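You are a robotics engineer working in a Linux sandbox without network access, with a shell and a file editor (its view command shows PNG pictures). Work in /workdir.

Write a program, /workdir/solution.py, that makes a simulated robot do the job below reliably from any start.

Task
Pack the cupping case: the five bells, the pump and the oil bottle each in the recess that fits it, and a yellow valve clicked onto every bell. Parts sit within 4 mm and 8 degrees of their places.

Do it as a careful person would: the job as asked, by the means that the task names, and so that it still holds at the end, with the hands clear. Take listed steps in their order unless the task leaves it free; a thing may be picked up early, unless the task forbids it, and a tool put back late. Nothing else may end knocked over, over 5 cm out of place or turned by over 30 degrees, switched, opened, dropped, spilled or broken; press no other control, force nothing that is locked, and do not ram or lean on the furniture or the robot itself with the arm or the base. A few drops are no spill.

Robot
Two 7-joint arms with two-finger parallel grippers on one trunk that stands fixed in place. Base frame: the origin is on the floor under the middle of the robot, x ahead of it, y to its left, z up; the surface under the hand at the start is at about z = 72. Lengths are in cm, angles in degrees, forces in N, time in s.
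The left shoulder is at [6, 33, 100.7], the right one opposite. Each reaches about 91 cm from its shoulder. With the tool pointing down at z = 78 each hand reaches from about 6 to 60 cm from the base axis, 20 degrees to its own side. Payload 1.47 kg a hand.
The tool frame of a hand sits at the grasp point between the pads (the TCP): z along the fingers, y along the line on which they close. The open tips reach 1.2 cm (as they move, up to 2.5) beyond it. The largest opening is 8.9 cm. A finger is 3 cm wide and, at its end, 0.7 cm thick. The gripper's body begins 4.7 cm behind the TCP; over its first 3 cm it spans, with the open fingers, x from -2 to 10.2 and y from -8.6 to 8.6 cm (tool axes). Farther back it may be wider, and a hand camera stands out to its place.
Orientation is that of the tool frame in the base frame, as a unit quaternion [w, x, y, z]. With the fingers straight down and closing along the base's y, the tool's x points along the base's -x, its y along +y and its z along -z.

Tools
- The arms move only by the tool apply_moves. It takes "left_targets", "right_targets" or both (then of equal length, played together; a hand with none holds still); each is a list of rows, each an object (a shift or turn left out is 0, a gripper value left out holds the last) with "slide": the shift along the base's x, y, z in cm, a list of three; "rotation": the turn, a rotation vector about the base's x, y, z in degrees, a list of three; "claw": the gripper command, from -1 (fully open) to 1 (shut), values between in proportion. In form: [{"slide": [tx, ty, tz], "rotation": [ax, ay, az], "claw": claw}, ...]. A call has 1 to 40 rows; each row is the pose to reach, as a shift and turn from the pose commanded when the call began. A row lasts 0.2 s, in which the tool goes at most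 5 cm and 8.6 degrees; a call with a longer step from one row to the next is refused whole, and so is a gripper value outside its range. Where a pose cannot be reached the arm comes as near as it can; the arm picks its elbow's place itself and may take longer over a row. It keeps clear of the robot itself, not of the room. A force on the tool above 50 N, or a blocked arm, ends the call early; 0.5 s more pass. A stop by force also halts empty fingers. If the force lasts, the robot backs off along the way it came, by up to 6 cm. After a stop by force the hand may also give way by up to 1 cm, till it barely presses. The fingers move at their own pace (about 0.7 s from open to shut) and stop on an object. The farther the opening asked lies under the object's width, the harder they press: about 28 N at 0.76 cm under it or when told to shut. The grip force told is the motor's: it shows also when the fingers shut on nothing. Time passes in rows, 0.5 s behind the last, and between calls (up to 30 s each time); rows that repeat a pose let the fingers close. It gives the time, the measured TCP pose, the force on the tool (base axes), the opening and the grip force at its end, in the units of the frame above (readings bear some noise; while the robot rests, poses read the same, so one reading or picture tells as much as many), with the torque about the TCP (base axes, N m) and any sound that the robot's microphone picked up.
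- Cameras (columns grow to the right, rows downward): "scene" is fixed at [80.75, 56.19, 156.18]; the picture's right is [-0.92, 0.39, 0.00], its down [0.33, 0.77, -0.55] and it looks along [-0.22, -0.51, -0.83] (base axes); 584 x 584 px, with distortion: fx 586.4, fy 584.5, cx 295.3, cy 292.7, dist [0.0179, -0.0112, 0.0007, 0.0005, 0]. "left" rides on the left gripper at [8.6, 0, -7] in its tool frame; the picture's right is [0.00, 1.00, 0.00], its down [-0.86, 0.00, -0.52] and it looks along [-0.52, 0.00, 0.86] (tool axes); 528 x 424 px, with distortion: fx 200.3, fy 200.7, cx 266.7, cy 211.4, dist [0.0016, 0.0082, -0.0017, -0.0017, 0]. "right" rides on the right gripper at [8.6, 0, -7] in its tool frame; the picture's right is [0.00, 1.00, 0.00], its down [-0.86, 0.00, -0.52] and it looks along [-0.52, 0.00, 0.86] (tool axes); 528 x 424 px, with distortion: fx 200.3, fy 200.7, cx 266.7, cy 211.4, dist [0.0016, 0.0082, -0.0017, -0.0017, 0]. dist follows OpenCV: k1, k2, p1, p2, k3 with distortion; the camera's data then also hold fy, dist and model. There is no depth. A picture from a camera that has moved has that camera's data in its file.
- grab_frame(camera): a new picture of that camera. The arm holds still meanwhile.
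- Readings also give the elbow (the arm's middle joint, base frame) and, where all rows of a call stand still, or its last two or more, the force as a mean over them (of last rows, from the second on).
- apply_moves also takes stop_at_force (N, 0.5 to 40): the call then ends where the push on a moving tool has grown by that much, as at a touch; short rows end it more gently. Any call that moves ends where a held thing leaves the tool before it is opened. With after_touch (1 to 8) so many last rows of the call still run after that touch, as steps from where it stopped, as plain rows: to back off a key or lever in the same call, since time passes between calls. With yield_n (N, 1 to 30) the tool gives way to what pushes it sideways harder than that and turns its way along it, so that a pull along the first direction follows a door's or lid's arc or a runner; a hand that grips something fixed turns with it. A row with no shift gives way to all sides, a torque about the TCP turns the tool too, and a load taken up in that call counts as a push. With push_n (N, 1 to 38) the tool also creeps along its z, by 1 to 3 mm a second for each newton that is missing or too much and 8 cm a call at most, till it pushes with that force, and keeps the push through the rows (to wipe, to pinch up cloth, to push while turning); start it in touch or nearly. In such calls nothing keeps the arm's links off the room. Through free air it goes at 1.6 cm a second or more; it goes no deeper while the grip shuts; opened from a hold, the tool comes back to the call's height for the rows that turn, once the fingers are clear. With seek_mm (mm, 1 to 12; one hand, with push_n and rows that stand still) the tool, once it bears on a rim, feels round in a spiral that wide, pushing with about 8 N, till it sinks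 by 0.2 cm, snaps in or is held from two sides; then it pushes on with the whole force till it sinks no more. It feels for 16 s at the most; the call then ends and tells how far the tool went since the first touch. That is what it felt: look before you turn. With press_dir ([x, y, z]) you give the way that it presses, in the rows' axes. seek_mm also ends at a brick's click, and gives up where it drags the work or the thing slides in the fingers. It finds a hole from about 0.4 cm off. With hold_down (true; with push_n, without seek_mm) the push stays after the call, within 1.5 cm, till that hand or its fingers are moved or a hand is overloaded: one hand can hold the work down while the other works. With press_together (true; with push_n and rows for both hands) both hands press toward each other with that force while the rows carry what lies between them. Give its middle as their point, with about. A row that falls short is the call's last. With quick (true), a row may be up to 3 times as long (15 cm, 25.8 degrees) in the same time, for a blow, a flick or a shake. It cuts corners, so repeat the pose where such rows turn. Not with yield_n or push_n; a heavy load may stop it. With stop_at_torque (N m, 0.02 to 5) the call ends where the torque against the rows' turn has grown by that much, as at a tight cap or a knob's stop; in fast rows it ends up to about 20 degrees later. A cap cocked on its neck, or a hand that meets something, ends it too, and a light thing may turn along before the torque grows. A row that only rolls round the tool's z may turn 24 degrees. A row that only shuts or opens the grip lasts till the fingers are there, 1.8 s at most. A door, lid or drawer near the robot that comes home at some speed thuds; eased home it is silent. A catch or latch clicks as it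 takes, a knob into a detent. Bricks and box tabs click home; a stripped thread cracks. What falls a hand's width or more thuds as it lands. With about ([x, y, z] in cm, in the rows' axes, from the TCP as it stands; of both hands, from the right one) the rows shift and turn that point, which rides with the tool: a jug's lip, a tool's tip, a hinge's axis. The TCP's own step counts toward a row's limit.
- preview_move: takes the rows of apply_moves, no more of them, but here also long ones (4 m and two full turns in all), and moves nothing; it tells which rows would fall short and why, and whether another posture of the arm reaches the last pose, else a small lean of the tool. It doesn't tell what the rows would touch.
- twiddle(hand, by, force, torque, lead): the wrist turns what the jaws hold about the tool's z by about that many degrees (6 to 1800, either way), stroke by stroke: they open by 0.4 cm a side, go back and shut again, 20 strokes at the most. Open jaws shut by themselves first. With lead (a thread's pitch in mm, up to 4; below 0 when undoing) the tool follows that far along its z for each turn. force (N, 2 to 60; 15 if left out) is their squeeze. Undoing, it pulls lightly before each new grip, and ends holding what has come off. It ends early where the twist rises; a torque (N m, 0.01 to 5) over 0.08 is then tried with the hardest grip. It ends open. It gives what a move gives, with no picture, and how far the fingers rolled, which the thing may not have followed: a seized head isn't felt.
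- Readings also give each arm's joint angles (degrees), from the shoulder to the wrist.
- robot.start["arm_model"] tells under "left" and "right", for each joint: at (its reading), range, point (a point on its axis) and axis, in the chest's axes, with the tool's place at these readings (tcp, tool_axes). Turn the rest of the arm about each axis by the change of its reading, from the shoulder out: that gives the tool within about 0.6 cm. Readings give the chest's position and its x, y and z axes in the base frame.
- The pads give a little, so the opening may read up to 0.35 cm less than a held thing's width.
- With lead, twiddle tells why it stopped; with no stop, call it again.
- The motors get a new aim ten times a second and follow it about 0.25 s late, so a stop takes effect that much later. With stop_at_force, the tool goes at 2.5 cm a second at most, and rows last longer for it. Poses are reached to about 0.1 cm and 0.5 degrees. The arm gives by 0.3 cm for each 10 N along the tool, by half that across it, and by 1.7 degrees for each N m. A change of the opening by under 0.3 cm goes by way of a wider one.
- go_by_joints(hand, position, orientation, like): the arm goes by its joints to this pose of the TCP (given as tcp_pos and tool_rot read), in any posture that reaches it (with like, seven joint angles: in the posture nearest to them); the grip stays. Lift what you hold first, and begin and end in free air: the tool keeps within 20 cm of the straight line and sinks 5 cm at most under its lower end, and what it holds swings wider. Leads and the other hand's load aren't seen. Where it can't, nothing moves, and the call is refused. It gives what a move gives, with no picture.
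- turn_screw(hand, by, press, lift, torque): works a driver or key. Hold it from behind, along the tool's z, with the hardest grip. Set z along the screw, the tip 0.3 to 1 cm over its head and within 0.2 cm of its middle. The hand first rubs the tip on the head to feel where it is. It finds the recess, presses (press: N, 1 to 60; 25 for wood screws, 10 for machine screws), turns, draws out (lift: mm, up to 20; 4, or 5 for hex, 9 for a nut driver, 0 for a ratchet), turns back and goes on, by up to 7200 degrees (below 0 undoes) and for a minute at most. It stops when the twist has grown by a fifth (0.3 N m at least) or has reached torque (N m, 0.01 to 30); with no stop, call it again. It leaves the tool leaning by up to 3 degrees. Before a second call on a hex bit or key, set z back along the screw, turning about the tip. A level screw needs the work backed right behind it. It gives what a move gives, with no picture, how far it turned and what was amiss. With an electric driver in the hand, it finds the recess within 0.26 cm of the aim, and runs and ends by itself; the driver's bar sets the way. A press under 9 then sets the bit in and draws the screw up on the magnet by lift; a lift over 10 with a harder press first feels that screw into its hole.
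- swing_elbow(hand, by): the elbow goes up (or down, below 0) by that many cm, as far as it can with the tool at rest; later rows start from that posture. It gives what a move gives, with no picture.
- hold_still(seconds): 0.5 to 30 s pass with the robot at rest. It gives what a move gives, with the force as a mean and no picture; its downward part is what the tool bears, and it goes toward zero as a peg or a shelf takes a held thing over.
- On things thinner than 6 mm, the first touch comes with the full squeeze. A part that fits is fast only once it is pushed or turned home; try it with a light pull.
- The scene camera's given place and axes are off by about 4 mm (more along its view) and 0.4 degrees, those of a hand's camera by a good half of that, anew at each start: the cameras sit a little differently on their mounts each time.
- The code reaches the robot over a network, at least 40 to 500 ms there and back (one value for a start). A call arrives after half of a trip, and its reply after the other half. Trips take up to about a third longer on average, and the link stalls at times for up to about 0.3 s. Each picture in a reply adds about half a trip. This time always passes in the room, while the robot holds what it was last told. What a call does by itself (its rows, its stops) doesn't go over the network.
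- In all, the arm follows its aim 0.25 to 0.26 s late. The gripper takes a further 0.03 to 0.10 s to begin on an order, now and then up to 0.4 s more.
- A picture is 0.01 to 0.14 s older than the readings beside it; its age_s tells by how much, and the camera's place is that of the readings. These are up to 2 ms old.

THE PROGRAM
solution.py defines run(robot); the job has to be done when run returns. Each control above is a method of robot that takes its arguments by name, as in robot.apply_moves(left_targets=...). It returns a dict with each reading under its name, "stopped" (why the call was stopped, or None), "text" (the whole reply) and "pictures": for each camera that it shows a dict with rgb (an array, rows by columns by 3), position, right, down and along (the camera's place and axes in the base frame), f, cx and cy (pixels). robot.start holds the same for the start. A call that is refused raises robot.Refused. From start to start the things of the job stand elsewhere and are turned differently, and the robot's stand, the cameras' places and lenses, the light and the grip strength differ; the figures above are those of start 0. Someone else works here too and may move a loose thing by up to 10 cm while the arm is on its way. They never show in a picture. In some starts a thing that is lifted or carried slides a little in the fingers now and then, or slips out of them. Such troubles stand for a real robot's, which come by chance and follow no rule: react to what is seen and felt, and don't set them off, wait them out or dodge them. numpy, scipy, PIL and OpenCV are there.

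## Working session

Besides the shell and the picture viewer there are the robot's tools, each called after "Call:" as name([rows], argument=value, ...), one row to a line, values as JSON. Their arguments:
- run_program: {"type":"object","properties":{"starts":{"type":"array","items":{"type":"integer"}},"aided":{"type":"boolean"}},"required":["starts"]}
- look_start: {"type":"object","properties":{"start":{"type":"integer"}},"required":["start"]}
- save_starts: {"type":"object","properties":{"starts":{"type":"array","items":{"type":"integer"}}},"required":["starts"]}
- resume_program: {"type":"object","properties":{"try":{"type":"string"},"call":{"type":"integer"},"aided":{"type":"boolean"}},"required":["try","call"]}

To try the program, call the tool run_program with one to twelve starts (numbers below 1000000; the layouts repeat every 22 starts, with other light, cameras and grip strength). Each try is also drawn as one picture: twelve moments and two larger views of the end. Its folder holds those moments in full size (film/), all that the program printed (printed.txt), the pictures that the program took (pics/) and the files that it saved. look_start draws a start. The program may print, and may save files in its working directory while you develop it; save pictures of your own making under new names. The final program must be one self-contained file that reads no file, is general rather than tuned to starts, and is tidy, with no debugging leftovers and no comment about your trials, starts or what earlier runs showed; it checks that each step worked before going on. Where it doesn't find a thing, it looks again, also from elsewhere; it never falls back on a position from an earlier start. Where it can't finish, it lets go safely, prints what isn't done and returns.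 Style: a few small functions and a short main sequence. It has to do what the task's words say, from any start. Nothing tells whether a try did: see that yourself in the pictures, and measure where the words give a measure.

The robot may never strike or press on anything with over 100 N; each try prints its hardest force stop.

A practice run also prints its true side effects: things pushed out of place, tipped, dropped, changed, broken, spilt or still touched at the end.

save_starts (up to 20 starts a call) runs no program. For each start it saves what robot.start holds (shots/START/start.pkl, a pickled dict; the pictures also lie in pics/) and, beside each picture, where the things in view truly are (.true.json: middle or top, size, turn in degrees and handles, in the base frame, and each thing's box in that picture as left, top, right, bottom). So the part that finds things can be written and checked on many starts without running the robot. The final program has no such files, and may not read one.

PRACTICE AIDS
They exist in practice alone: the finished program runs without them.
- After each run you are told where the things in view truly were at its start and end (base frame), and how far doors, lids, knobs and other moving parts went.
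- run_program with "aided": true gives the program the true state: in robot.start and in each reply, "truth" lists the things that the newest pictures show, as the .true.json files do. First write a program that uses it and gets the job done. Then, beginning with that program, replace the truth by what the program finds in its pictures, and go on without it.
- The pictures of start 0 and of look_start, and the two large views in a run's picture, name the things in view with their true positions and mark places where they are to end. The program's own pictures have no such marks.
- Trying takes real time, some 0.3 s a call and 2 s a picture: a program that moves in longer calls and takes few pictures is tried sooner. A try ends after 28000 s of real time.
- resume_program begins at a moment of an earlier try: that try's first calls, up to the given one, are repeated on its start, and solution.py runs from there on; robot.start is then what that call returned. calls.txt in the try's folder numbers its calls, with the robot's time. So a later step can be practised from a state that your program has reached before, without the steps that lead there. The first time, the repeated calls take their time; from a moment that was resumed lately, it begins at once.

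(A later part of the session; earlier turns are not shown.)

Call:
run_program(starts=[220,222,223,224,225,226,227,228,229,230,231], aided=false)

```text
start 220: the program ran to its end; ended at 687 s after 366 calls; force stops 0; side effects: none; picture: runs/020_start220/film.png
truly, at the start (base frame, cm): largest cupping bell middle [70.7, -14.7, 76.1], turned -76.0 degrees; large cupping bell middle [49.6, 36.8, 75.7], turned -81.0 degrees; medium cupping bell middle [79.2, 36.9, 76.1], turned 83.0 degrees; small cupping bell middle [62.6, -10.4, 76.1], turned 40.0 degrees; smallest cupping bell middle [90.4, 16.5, 75.2], turned -107.0 degrees; cupping pump middle [52.0, 25.4, 74.1], turned 168.0 degrees; mugwort oil bottle middle [45.0, 4.9, 75.2], turned 153.0 degrees; cupping valve middle [71.3, 34.2, 74.1], turned 96.0 degrees; cupping valve middle [59.4, 5.4, 74.1], turned -87.0 degrees; cupping valve middle [55.9, -11.7, 74.1], turned 25.0 degrees; cupping valve middle [72.9, -6.3, 74.1], turned 168.0 degrees; cupping valve middle [47.8, -3.4, 73.2], turned 82.0 degrees; green t-shirt middle [63.9, -31.0, 74.6]; cupping work board middle [68.5, 11.0, 72.4], turned -90.0 degrees; cupping case middle [72.5, 11.0, 74.2], turned -90.0 degrees
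truly, at the end (base frame, cm): largest cupping bell middle [76.8, 20.1, 77.3], turned -43.0 degrees; large cupping bell middle [77.4, 10.4, 77.3], turned -22.0 degrees; medium cupping bell middle [77.4, 1.5, 77.3], turned 54.0 degrees; small cupping bell middle [69.5, 21.0, 77.3], turned 70.0 degrees; smallest cupping bell middle [70.4, 14.0, 77.3], turned -114.0 degrees; cupping pump middle [65.4, 10.6, 75.3], turned -91.0 degrees; mugwort oil bottle middle [70.7, 1.1, 77.3], turned 90.0 degrees; cupping valve middle [69.6, 21.0, 80.6], turned 88.0 degrees; cupping valve middle [77.4, 10.4, 80.7], turned -96.0 degrees; cupping valve middle [77.4, 1.5, 80.6], turned 37.0 degrees; cupping valve middle [70.4, 14.0, 80.6], turned 119.0 degrees; cupping valve middle [76.8, 20.1, 80.7], turned 112.0 degrees; green t-shirt middle [63.9, -31.0, 74.6]; yellow t-shirt middle [64.6, 55.4, 75.0]
truly, parts that move: rubber bands drawer slides from 0 (shut) to 90 (open) mm: 0 at the start, 0 to 0 on the way, 0 at the end; odds and ends drawer slides from 0 (shut) to 90 (open) mm: 0 at the start, 0 to 0 on the way, 0 at the end
The case is packed.

start 222: the program ran to its end; ended at 801 s after 426 calls; force stops 0; side effects: none; picture: runs/020_start222/film.png
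truly, at the start (base frame, cm): largest cupping bell middle [50.6, -20.8, 76.1], turned 25.0 degrees; large cupping bell middle [90.1, 10.3, 75.2], turned -135.0 degrees; medium cupping bell middle [73.5, 33.4, 76.1], turned -1.0 degrees; small cupping bell middle [36.6, -10.2, 75.2], turned 179.0 degrees; smallest cupping bell middle [49.0, -10.4, 76.1], turned -138.0 degrees; cupping pump middle [44.7, 29.4, 73.9], turned 39.0 degrees; mugwort oil bottle middle [41.4, 5.6, 73.0], turned -92.0 degrees; cupping valve middle [86.0, 1.6, 73.2], turned -135.0 degrees; cupping valve middle [46.7, 15.5, 74.1], turned -4.0 degrees; cupping valve middle [57.0, 26.4, 74.1], turned 12.0 degrees; cupping valve middle [69.9, -13.3, 74.1], turned -54.0 degrees; cupping valve middle [78.9, -13.6, 74.1], turned 92.0 degrees; cupping work board middle [63.5, 6.0, 72.4], turned -90.0 degrees; cupping case middle [67.5, 6.0, 74.2], turned -90.0 degrees; green t-shirt middle [58.9, -36.0, 74.6]; yellow t-shirt middle [59.6, 50.4, 75.0]
truly, at the end (base frame, cm): largest cupping bell middle [71.8, 15.0, 77.3], turned 55.0 degrees; large cupping bell middle [72.4, 5.6, 77.3], turned 165.0 degrees; medium cupping bell middle [72.5, -3.4, 77.3], turned -30.0 degrees; small cupping bell middle [64.5, 15.9, 77.3], turned -146.0 degrees; smallest cupping bell middle [65.3, 9.1, 77.3], turned -129.0 degrees; cupping pump middle [60.3, 5.5, 75.4], turned -91.0 degrees; mugwort oil bottle middle [65.7, -3.9, 77.3], turned 90.0 degrees; cupping valve middle [72.4, 5.6, 80.7], turned -104.0 degrees; cupping valve middle [71.8, 15.0, 80.7], turned 3.0 degrees; cupping valve middle [72.5, -3.4, 80.7], turned -10.0 degrees; cupping valve middle [64.5, 15.9, 80.6], turned -33.0 degrees; cupping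 valve middle [65.3, 9.1, 80.6], turned 105.0 degrees; green t-shirt middle [58.9, -36.0, 74.6]; yellow t-shirt middle [59.6, 50.4, 75.0]
truly, parts that move: flat batteries drawer slides from 0 (shut) to 90 (open) mm: 0 at the start, 0 to 0 on the way, 0 at the end; spare pegs drawer slides from 0 (shut) to 90 (open) mm: 0 at the start, 0 to 0 on the way, 0 at the end; rubber bands drawer slides from 0 (shut) to 90 (open) mm: 0 at the start, 0 to 0 on the way, 0 at the end; odds and ends drawer slides from 0 (shut) to 90 (open) mm: 0 at the start, 0 to 0 on the way, 0 at the end
The case is packed.

start 223: the program ran to its end; ended at 1113 s after 479 calls; force stops 0; side effects: none; picture: runs/020_start223/film.png
truly, at the start (base frame, cm): largest cupping bell middle [67.3, -19.2, 76.1], turned 53.0 degrees; large cupping bell middle [68.9, 24.0, 76.1], turned -90.0 degrees; medium cupping bell middle [83.2, 18.0, 75.2], turned -44.0 degrees; small cupping bell middle [34.3, 1.0, 75.2], turned -126.0 degrees; smallest cupping bell middle [58.6, -18.2, 76.1], turned 57.0 degrees; cupping pump middle [42.6, 25.5, 73.8], turned 14.0 degrees; mugwort oil bottle middle [62.0, 28.1, 76.1], turned 29.0 degrees; cupping valve middle [42.8, -5.3, 73.2], turned 67.0 degrees; cupping valve middle [49.3, -21.1, 74.1], turned 58.0 degrees; cupping valve middle [40.4, 15.6, 73.2], turned 85.0 degrees; cupping valve middle [72.0, -31.3, 72.9], turned 31.0 degrees; cupping valve middle [83.6, -13.9, 72.9], turned -27.0 degrees; cupping work board middle [63.5, 1.0, 72.4], turned -90.0 degrees; yellow t-shirt middle [59.6, 45.4, 75.0]; cupping case middle [67.5, 1.0, 74.2], turned -90.0 degrees; green t-shirt middle [58.9, -41.0, 74.6]
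truly, at the end (base frame, cm): largest cupping bell middle [71.8, 10.0, 77.3], turned 50.0 degrees; large cupping bell middle [72.4, 0.4, 77.3], turned -116.0 degrees; medium cupping bell middle [72.3, -8.4, 77.3], turned -138.0 degrees; small cupping bell middle [64.6, 11.1, 77.3], turned -177.0 degrees; smallest cupping bell middle [65.4, 4.0, 77.3], turned 81.0 degrees; cupping pump middle [60.3, 0.5, 75.3], turned -90.0 degrees; mugwort oil bottle middle [65.8, -9.0, 77.3], turned 90.0 degrees; cupping valve middle [72.4, 0.4, 80.7], turned 82.0 degrees; cupping valve middle [71.8, 10.0, 80.7], turned 89.0 degrees; cupping valve middle [72.3, -8.4, 80.7], turned 40.0 degrees; cupping valve middle [65.4, 4.0, 80.6], turned 58.0 degrees; cupping valve middle [64.6, 11.1, 80.6], turned 177.0 degrees; green t-shirt middle [58.9, -41.0, 74.6]; yellow t-shirt middle [59.6, 45.4, 75.0]
truly, parts that move: flat batteries drawer slides from 0 (shut) to 90 (open) mm: 0 at the start, 0 to 0 on the way, 0 at the end; spare pegs drawer slides from 0 (shut) to 90 (open) mm: 0 at the start, 0 to 0 on the way, 0 at the end; rubber bands drawer slides from 0 (shut) to 90 (open) mm: 0 at the start, 0 to 0 on the way, 0 at the end
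Looking again: stopped in row 1 (left hand): the held thing left the tool; the commanded pose is now the measured one.
The case is packed.

start 224: the program ran to its end; ended at 894 s after 418 calls; force stops 0; side effects: none; picture: runs/020_start224/film.png
truly, at the start (base frame, cm): largest cupping bell middle [82.0, -24.0, 75.8], turned -146.0 degrees; large cupping bell middle [58.5, 23.8, 76.1], turned -176.0 degrees; medium cupping bell middle [69.0, 18.1, 76.1], turned 104.0 degrees; small cupping bell middle [37.6, -3.6, 75.2], turned 14.0 degrees; smallest cupping bell middle [51.0, -18.1, 76.1], turned -136.0 degrees; cupping pump middle [79.6, 22.0, 74.1], turned 76.0 degrees; mugwort oil bottle middle [50.5, 12.3, 76.1], turned -7.0 degrees; cupping valve middle [58.5, -24.3, 74.1], turned 80.0 degrees; cupping valve middle [55.0, -36.0, 72.9], turned 37.0 degrees; cupping valve middle [68.6, -28.7, 74.1], turned -83.0 degrees; cupping valve middle [54.3, 4.3, 74.1], turned -179.0 degrees; cupping valve middle [41.6, 6.1, 73.2], turned 56.0 degrees; yellow t-shirt middle [59.6, 40.4, 75.0]; green t-shirt middle [58.9, -46.0, 74.6]; cupping work board middle [63.5, -4.0, 72.4], turned -90.0 degrees; cupping case middle [67.5, -4.0, 74.2], turned -90.0 degrees
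truly, at the end (base frame, cm): largest cupping bell middle [71.9, 5.0, 77.3], turned -119.0 degrees; large cupping bell middle [72.3, -4.5, 77.3], turned 156.0 degrees; medium cupping bell middle [72.2, -13.5, 77.3], turned 93.0 degrees; small cupping bell middle [64.5, 6.1, 77.3], turned 34.0 degrees; smallest cupping bell middle [65.3, -1.1, 77.3], turned -131.0 degrees; cupping pump middle [60.4, -4.4, 75.3], turned -90.0 degrees; mugwort oil bottle middle [65.8, -14.0, 77.3], turned -90.0 degrees; cupping valve middle [71.9, 5.0, 80.7], turned 92.0 degrees; cupping valve middle [65.3, -1.1, 80.6], turned 89.0 degrees; cupping valve middle [72.2, -13.5, 80.6], turned -60.0 degrees; cupping valve middle [64.5, 6.1, 80.6], turned 168.0 degrees; cupping valve middle [72.3, -4.5, 80.7], turned 44.0 degrees; yellow t-shirt middle [59.6, 40.4, 75.0]; green t-shirt middle [58.9, -46.0, 74.6]
truly, parts that move: rubber bands drawer slides from 0 (shut) to 90 (open) mm: 0 at the start, 0 to 0 on the way, 0 at the end; odds and ends drawer slides from 0 (shut) to 90 (open) mm: 0 at the start, 0 to 0 on the way, 0 at the end
The case is packed.

start 225: the program ran to its end; ended at 891 s after 419 calls; force stops 0; side effects: none; picture: runs/020_start225/film.png
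truly, at the start (base frame, cm): largest cupping bell middle [72.9, -14.1, 76.1], turned -55.0 degrees; large cupping bell middle [74.6, 36.7, 75.8], turned 158.0 degrees; medium cupping bell middle [85.8, 34.6, 75.2], turned 97.0 degrees; small cupping bell middle [65.7, -22.2, 76.1], turned 109.0 degrees; smallest cupping bell middle [47.3, 6.1, 76.1], turned -21.0 degrees; cupping pump middle [45.3, 20.3, 74.0], turned 32.0 degrees; mugwort oil bottle middle [59.6, 30.8, 76.1], turned -43.0 degrees; cupping valve middle [40.9, -7.7, 73.2], turned 133.0 degrees; cupping valve middle [83.0, 2.3, 73.2], turned -133.0 degrees; cupping valve middle [68.3, 30.4, 74.1], turned 136.0 degrees; cupping valve middle [55.6, -11.9, 74.1], turned 12.0 degrees; cupping valve middle [63.4, -14.2, 74.1], turned -25.0 degrees; green t-shirt middle [58.9, -36.0, 74.6]; cupping work board middle [63.5, 6.0, 72.4], turned -90.0 degrees; cupping case middle [67.5, 6.0, 74.2], turned -90.0 degrees
truly, at the end (base frame, cm): largest cupping bell middle [71.8, 14.9, 77.3], turned -40.0 degrees; large cupping bell middle [72.4, 5.5, 77.3], turned 65.0 degrees; medium cupping bell middle [72.4, -3.5, 77.3], turned 64.0 degrees; small cupping bell middle [64.6, 15.9, 77.3], turned -152.0 degrees; smallest cupping bell middle [65.4, 9.0, 77.3], turned -35.0 degrees; cupping pump middle [60.3, 5.6, 75.3], turned -90.0 degrees; mugwort oil bottle middle [65.7, -4.0, 77.3], turned -90.0 degrees; cupping valve middle [71.8, 14.9, 80.7], turned 154.0 degrees; cupping valve middle [72.4, 5.5, 80.7], turned -88.0 degrees; cupping valve middle [64.6, 15.9, 80.6], turned 123.0 degrees; cupping valve middle [65.4, 9.0, 80.6], turned 42.0 degrees; cupping valve middle [72.4, -3.5, 80.7], turned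 -21.0 degrees; green t-shirt middle [58.9, -36.0, 74.6]; yellow t-shirt middle [59.6, 50.4, 75.0]
truly, parts that move: flat batteries drawer slides from 0 (shut) to 90 (open) mm: 0 at the start, 0 to 0 on the way, 0 at the end; spare pegs drawer slides from 0 (shut) to 90 (open) mm: 0 at the start, 0 to 0 on the way, 0 at the end; rubber bands drawer slides from 0 (shut) to 90 (open) mm: 0 at the start, 0 to 0 on the way, 0 at the end; odds and ends drawer slides from 0 (shut) to 90 (open) mm: 0 at the start, 0 to 0 on the way, 0 at the end
Looking again: stopped in row 1 (left hand): the held thing left the tool; the commanded pose is now the measured one.
The case is packed.

start 226: the program ran to its end; ended at 1117 s after 500 calls; force stops 0; side effects: none; picture: runs/020_start226/film.png
truly, at the start (base frame, cm): largest cupping bell middle [48.7, -29.7, 76.1], turned 119.0 degrees; large cupping bell middle [52.1, 22.7, 76.1], turned 159.0 degrees; medium cupping bell middle [72.0, 17.6, 76.1], turned 167.0 degrees; small cupping bell middle [48.4, -9.5, 76.1], turned 179.0 degrees; smallest cupping bell middle [85.6, -26.5, 73.4], turned -91.0 degrees; cupping pump middle [43.8, 10.4, 73.9], turned 15.0 degrees; mugwort oil bottle middle [54.5, 15.8, 76.1], turned -77.0 degrees; cupping valve middle [63.7, -25.7, 74.1], turned -134.0 degrees; cupping valve middle [55.1, -25.0, 74.1], turned 96.0 degrees; cupping valve middle [64.9, -31.7, 74.1], turned -66.0 degrees; cupping valve middle [61.1, -35.6, 73.0], turned 167.0 degrees; cupping valve middle [40.3, -3.1, 73.2], turned 11.0 degrees; cupping work board middle [63.5, -4.0, 72.4], turned -90.0 degrees; cupping case middle [67.5, -4.0, 74.2], turned -90.0 degrees; yellow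 t-shirt middle [59.6, 40.4, 75.0]; green t-shirt middle [58.9, -46.0, 74.6]
truly, at the end (base frame, cm): largest cupping bell middle [71.8, 5.1, 77.3], turned 150.0 degrees; large cupping bell middle [72.3, -4.3, 77.3], turned 152.0 degrees; medium cupping bell middle [72.4, -13.4, 77.3], turned 157.0 degrees; small cupping bell middle [64.4, 6.0, 77.3], turned -166.0 degrees; smallest cupping bell middle [65.2, -1.0, 77.3], turned -31.0 degrees; cupping pump middle [60.3, -4.4, 75.3], turned -90.0 degrees; mugwort oil bottle middle [65.8, -14.0, 77.3], turned -90.0 degrees; cupping valve middle [72.3, -4.3, 80.7], turned -116.0 degrees; cupping valve middle [72.4, -13.4, 80.7], turned 92.0 degrees; cupping valve middle [71.8, 5.1, 80.7], turned 16.0 degrees; cupping valve middle [65.2, -1.0, 80.6], turned -102.0 degrees; cupping valve middle [64.4, 6.0, 80.6], turned -3.0 degrees; yellow t-shirt middle [59.6, 40.4, 75.0]; green t-shirt middle [59.0, -45.7, 74.3]
truly, parts that move: rubber bands drawer slides from 0 (shut) to 90 (open) mm: 0 at the start, 0 to 0 on the way, 0 at the end; odds and ends drawer slides from 0 (shut) to 90 (open) mm: 0 at the start, 0 to 0 on the way, 0 at the end
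Looking again: the 5.1 cm bell slipped out of the fingers.
The case is packed.

start 227: the program ran to its end; ended at 663 s after 355 calls; force stops 0; side effects: none; picture: runs/020_start227/film.png
truly, at the start (base frame, cm): largest cupping bell middle [43.2, -14.0, 75.6], turned 4.0 degrees; large cupping bell middle [49.7, 30.5, 76.1], turned 175.0 degrees; medium cupping bell middle [56.8, 31.0, 76.1], turned 163.0 degrees; small cupping bell middle [50.5, -5.6, 76.1], turned -97.0 degrees; smallest cupping bell middle [70.8, -13.9, 76.1], turned 9.0 degrees; cupping pump middle [38.4, 4.3, 73.2], turned -12.0 degrees; mugwort oil bottle middle [79.3, 34.3, 76.1], turned 5.0 degrees; cupping valve middle [70.1, 26.9, 74.1], turned 21.0 degrees; cupping valve middle [70.8, -18.7, 74.1], turned -29.0 degrees; cupping valve middle [42.0, -3.0, 73.2], turned 155.0 degrees; cupping valve middle [47.2, 22.9, 74.1], turned 72.0 degrees; cupping valve middle [53.9, 1.5, 74.1], turned -32.0 degrees; green t-shirt middle [58.9, -36.0, 74.6]; cupping work board middle [63.5, 6.0, 72.4], turned -90.0 degrees; cupping case middle [67.5, 6.0, 74.2], turned -90.0 degrees
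truly, at the end (base frame, cm): largest cupping bell middle [71.8, 15.0, 77.3], turned 16.0 degrees; large cupping bell middle [72.5, 5.5, 77.3], turned 151.0 degrees; medium cupping bell middle [72.4, -3.5, 77.3], turned 114.0 degrees; small cupping bell middle [64.6, 16.0, 77.3], turned -64.0 degrees; smallest cupping bell middle [65.4, 9.0, 77.3], turned 5.0 degrees; cupping pump middle [60.3, 5.5, 75.3], turned -90.0 degrees; mugwort oil bottle middle [65.7, -4.0, 77.3], turned -90.0 degrees; cupping valve middle [72.5, 5.5, 80.7], turned -7.0 degrees; cupping valve middle [64.6, 16.0, 80.6], turned -4.0 degrees; cupping valve middle [65.4, 9.0, 80.6], turned 152.0 degrees; cupping valve middle [72.4, -3.5, 80.6], turned 101.0 degrees; cupping valve middle [71.8, 15.0, 80.7], turned -68.0 degrees; green t-shirt middle [58.9, -36.0, 74.6]; yellow t-shirt middle [59.6, 50.4, 75.0]
truly, parts that move: flat batteries drawer slides from 0 (shut) to 90 (open) mm: 0 at the start, 0 to 0 on the way, 0 at the end; spare pegs drawer slides from 0 (shut) to 90 (open) mm: 0 at the start, 0 to 0 on the way, 0 at the end; odds and ends drawer slides from 0 (shut) to 90 (open) mm: 0 at the start, 0 to 0 on the way, 0 at the end; rubber bands drawer slides from 0 (shut) to 90 (open) mm: 0 at the start, 0 to 0 on the way, 0 at the end
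The case is packed.

start 228: the program ran to its end; ended at 635 s after 353 calls; force stops 0; side effects: none; picture: runs/020_start228/film.png
truly, at the start (base frame, cm): largest cupping bell middle [78.3, -13.8, 76.1], turned -101.0 degrees; large cupping bell middle [55.8, 33.0, 76.1], turned 83.0 degrees; medium cupping bell middle [89.0, 29.9, 75.2], turned -90.0 degrees; small cupping bell middle [52.8, -19.3, 76.1], turned 23.0 degrees; smallest cupping bell middle [48.0, -6.2, 76.1], turned -16.0 degrees; cupping pump middle [44.1, 19.0, 73.9], turned -9.0 degrees; mugwort oil bottle middle [76.6, 32.0, 76.1], turned -36.0 degrees; cupping valve middle [46.8, 26.2, 74.1], turned -13.0 degrees; cupping valve middle [69.8, -12.6, 74.1], turned -95.0 degrees; cupping valve middle [61.4, 23.8, 74.1], turned -61.0 degrees; cupping valve middle [54.3, -9.8, 74.1], turned -95.0 degrees; cupping valve middle [46.8, -18.3, 74.1], turned 114.0 degrees; green t-shirt middle [58.9, -36.0, 74.6]; cupping work board middle [63.5, 6.0, 72.4], turned -90.0 degrees; cupping case middle [67.5, 6.0, 74.2], turned -90.0 degrees
truly, at the end (base frame, cm): largest cupping bell middle [71.8, 14.9, 77.3], turned -117.0 degrees; large cupping bell middle [72.3, 5.4, 77.3], turned 27.0 degrees; medium cupping bell middle [72.4, -3.4, 77.3], turned -122.0 degrees; small cupping bell middle [64.5, 15.9, 77.3], turned 58.0 degrees; smallest cupping bell middle [65.4, 9.0, 77.3], turned -14.0 degrees; cupping pump middle [60.4, 5.4, 75.3], turned -90.0 degrees; mugwort oil bottle middle [65.8, -4.0, 77.3], turned -90.0 degrees; cupping valve middle [72.4, -3.4, 80.7], turned -44.0 degrees; cupping valve middle [72.3, 5.4, 80.7], turned -82.0 degrees; cupping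 valve middle [65.4, 9.0, 80.6], turned -35.0 degrees; cupping valve middle [64.5, 15.9, 80.6], turned -92.0 degrees; cupping valve middle [71.8, 14.9, 80.7], turned 146.0 degrees; green t-shirt middle [58.9, -36.0, 74.6]; yellow t-shirt middle [59.6, 50.4, 75.0]
truly, parts that move: flat batteries drawer slides from 0 (shut) to 90 (open) mm: 0 at the start, 0 to 0 on the way, 0 at the end; spare pegs drawer slides from 0 (shut) to 90 (open) mm: 0 at the start, 0 to 0 on the way, 0 at the end; rubber bands drawer slides from 0 (shut) to 90 (open) mm: 0 at the start, 0 to 0 on the way, 0 at the end; odds and ends drawer slides from 0 (shut) to 90 (open) mm: 0 at the start, 0 to 0 on the way, 0 at the end
The case is packed.

start 229: the program ran to its end; ended at 804 s after 418 calls; force stops 0; side effects: none; picture: runs/020_start229/film.png
truly, at the start (base frame, cm): largest cupping bell middle [70.5, -20.4, 76.1], turned -48.0 degrees; large cupping bell middle [86.2, 19.0, 75.2], turned 54.0 degrees; medium cupping bell middle [72.6, 26.3, 76.1], turned -172.0 degrees; small cupping bell middle [53.6, -22.9, 76.1], turned 33.0 degrees; smallest cupping bell middle [86.8, -20.6, 75.2], turned 99.0 degrees; cupping pump middle [44.2, 20.9, 73.9], turned 136.0 degrees; mugwort oil bottle middle [65.7, 21.4, 76.1], turned 86.0 degrees; cupping valve middle [44.5, -20.6, 72.9], turned -82.0 degrees; cupping valve middle [59.2, -29.2, 73.2], turned 156.0 degrees; cupping valve middle [43.8, 9.6, 72.9], turned -82.0 degrees; cupping valve middle [84.6, -1.2, 73.2], turned 0.0 degrees; cupping valve middle [63.0, -18.3, 74.1], turned 24.0 degrees; cupping work board middle [63.5, 1.0, 72.4], turned -90.0 degrees; cupping case middle [67.5,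 1.0, 74.2], turned -90.0 degrees; green t-shirt middle [58.9, -41.0, 74.6]
truly, at the end (base frame, cm): largest cupping bell middle [71.7, 10.1, 77.3], turned -24.0 degrees; large cupping bell middle [72.4, 0.6, 77.3], turned 75.0 degrees; medium cupping bell middle [72.4, -8.6, 77.3], turned 162.0 degrees; small cupping bell middle [64.6, 11.1, 77.3], turned 54.0 degrees; smallest cupping bell middle [65.4, 4.1, 77.3], turned 125.0 degrees; cupping pump middle [60.4, 0.6, 75.3], turned -89.0 degrees; mugwort oil bottle middle [65.8, -9.1, 77.3], turned 90.0 degrees; cupping valve middle [65.4, 4.1, 80.6], turned 56.0 degrees; cupping valve middle [71.7, 10.1, 80.7], turned -86.0 degrees; cupping valve middle [64.6, 11.0, 80.6], turned -129.0 degrees; cupping valve middle [72.4, -8.6, 80.6], turned -9.0 degrees; cupping valve middle [72.4, 0.6, 80.7], turned 33.0 degrees; green t-shirt middle [58.9, -41.0, 74.6]; yellow t-shirt middle [59.6, 45.4, 75.0]
truly, parts that move: flat batteries drawer slides from 0 (shut) to 90 (open) mm: 0 at the start, 0 to 0 on the way, 0 at the end; spare pegs drawer slides from 0 (shut) to 90 (open) mm: 0 at the start, 0 to 0 on the way, 0 at the end; rubber bands drawer slides from 0 (shut) to 90 (open) mm: 0 at the start, 0 to 0 on the way, 0 at the end; odds and ends drawer slides from 0 (shut) to 90 (open) mm: 0 at the start, 0 to 0 on the way, 0 at the end
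The case is packed.

start 230: the program ran to its end; ended at 869 s after 443 calls; force stops 0; side effects: none; picture: runs/020_start230/film.png
truly, at the start (base frame, cm): largest cupping bell middle [76.6, -21.6, 76.1], turned -79.0 degrees; large cupping bell middle [83.2, 30.8, 75.6], turned 109.0 degrees; medium cupping bell middle [86.9, 11.4, 75.2], turned -104.0 degrees; small cupping bell middle [49.7, -4.7, 76.1], turned 52.0 degrees; smallest cupping bell middle [52.6, 2.3, 76.1], turned 20.0 degrees; cupping pump middle [48.7, 31.0, 74.1], turned 26.0 degrees; mugwort oil bottle middle [40.7, 19.9, 75.2], turned -142.0 degrees; cupping valve middle [48.3, 8.6, 74.1], turned 87.0 degrees; cupping valve middle [63.4, -20.2, 74.1], turned 12.0 degrees; cupping valve middle [52.8, -22.4, 74.1], turned 131.0 degrees; cupping valve middle [84.7, -0.6, 73.2], turned 87.0 degrees; cupping valve middle [38.8, 4.2, 73.2], turned 85.0 degrees; green t-shirt middle [58.9, -36.0, 74.6]; cupping work board middle [63.5, 6.0, 72.4], turned -90.0 degrees; cupping case middle [67.5, 6.0, 74.2], turned -90.0 degrees
truly, at the end (base frame, cm): largest cupping bell middle [71.7, 14.9, 77.3], turned -48.0 degrees; large cupping bell middle [72.4, 5.4, 77.3], turned 89.0 degrees; medium cupping bell middle [72.3, -3.5, 77.3], turned -134.0 degrees; small cupping bell middle [64.6, 15.9, 77.3], turned 64.0 degrees; smallest cupping bell middle [65.4, 9.0, 77.3], turned 18.0 degrees; cupping pump middle [60.4, 5.6, 75.3], turned -90.0 degrees; mugwort oil bottle middle [65.8, -4.1, 77.3], turned -90.0 degrees; cupping valve middle [71.7, 14.9, 80.7], turned 98.0 degrees; cupping valve middle [65.4, 9.0, 80.6], turned 81.0 degrees; cupping valve middle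 [64.6, 15.9, 80.6], turned 155.0 degrees; cupping valve middle [72.3, -3.5, 80.7], turned 15.0 degrees; cupping valve middle [72.4, 5.4, 80.7], turned 100.0 degrees; green t-shirt middle [58.9, -36.0, 74.6]; yellow t-shirt middle [59.6, 50.4, 75.0]
truly, parts that move: flat batteries drawer slides from 0 (shut) to 90 (open) mm: 0 at the start, 0 to 0 on the way, 0 at the end; spare pegs drawer slides from 0 (shut) to 90 (open) mm: 0 at the start, 0 to 0 on the way, 0 at the end; rubber bands drawer slides from 0 (shut) to 90 (open) mm: 0 at the start, 0 to 0 on the way, 0 at the end; odds and ends drawer slides from 0 (shut) to 90 (open) mm: 0 at the start, 0 to 0 on the way, 0 at the end
Looking again: the 4.4 cm bell is not where it was.
The case is packed.

start 231: the program ran to its end; ended at 829 s after 440 calls; force stops 0; side effects: none; picture: runs/020_start231/film.png
truly, at the start (base frame, cm): largest cupping bell middle [74.7, -20.6, 76.1], turned 84.0 degrees; large cupping bell middle [84.1, 33.1, 75.2], turned -130.0 degrees; medium cupping bell middle [67.8, 24.4, 76.1], turned 25.0 degrees; small cupping bell middle [50.0, -1.0, 76.1], turned -47.0 degrees; smallest cupping bell middle [90.4, -19.1, 75.2], turned -149.0 degrees; cupping pump middle [50.7, 23.1, 74.1], turned 91.0 degrees; mugwort oil bottle middle [60.6, 31.5, 75.2], turned 9.0 degrees; cupping valve middle [47.0, -20.2, 74.1], turned 32.0 degrees; cupping valve middle [38.8, -3.5, 73.2], turned 9.0 degrees; cupping valve middle [48.5, 7.6, 74.1], turned 114.0 degrees; cupping valve middle [37.1, 16.6, 73.2], turned -124.0 degrees; cupping valve middle [85.4, -14.3, 73.2], turned 22.0 degrees; cupping work board middle [63.5, 1.0, 72.4], turned -90.0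 degrees; cupping case middle [67.5, 1.0, 74.2], turned -90.0 degrees; green t-shirt middle [58.9, -41.0, 74.6]; yellow t-shirt middle [59.6, 45.4, 75.0]
truly, at the end (base frame, cm): largest cupping bell middle [71.7, 10.0, 77.3], turned 93.0 degrees; large cupping bell middle [72.4, 0.5, 77.3], turned -165.0 degrees; medium cupping bell middle [72.4, -8.4, 77.3], turned 7.0 degrees; small cupping bell middle [64.4, 11.0, 77.3], turned -24.0 degrees; smallest cupping bell middle [65.3, 4.1, 77.3], turned -139.0 degrees; cupping pump middle [60.4, 0.6, 75.3], turned -90.0 degrees; mugwort oil bottle middle [65.8, -8.9, 77.3], turned -90.0 degrees; cupping valve middle [65.3, 4.1, 80.6], turned 63.0 degrees; cupping valve middle [64.4, 11.0, 80.6], turned 42.0 degrees; cupping valve middle [71.7, 10.0, 80.7], turned 131.0 degrees; cupping valve middle [72.4, -8.4, 80.6], turned -173.0 degrees; cupping valve middle [72.4, 0.5, 80.7], turned 85.0 degrees; green t-shirt middle [58.9, -41.0, 74.6]; yellow t-shirt middle [59.6, 45.4, 75.0]
truly, parts that move: flat batteries drawer slides from 0 (shut) to 90 (open) mm: 0 at the start, 0 to 0 on the way, 0 at the end; spare pegs drawer slides from 0 (shut) to 90 (open) mm: 0 at the start, 0 to 0 on the way, 0 at the end; rubber bands drawer slides from 0 (shut) to 90 (open) mm: 0 at the start, 0 to 0 on the way, 0 at the end; odds and ends drawer slides from 0 (shut) to 90 (open) mm: 0 at the start, 0 to 0 on the way, 0 at the end
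Looking again: the 5.8 cm bell is not where it was.
The case is packed.
```

```bash
cd /workdir; ls runs/020_start226 runs/020_start226/film; grep -c "" runs/020_start226/calls.txt; head -5 runs/020_start226/calls.txt | cut -c1-200; cat runs/020_start226/printed.txt
```

```text
runs/020_start226:
calls.txt
film
film.png
pics
printed.txt
solution.py

runs/020_start226/film:
00_0s.png
01_39s.png
02_97s.png
03_129s.png
04_182s.png
05_269s.png
06_373s.png
07_523s.png
08_718s.png
09_841s.png
10_990s.png
11_1117s.png
500
1 1.3 s apply_moves
2 5.2 s go_by_joints
3 6.8 s apply_moves
4 10.5 s go_by_joints
5 14.4 s apply_moves
Looking again: the 5.1 cm bell slipped out of the fingers.
The case is packed.
```

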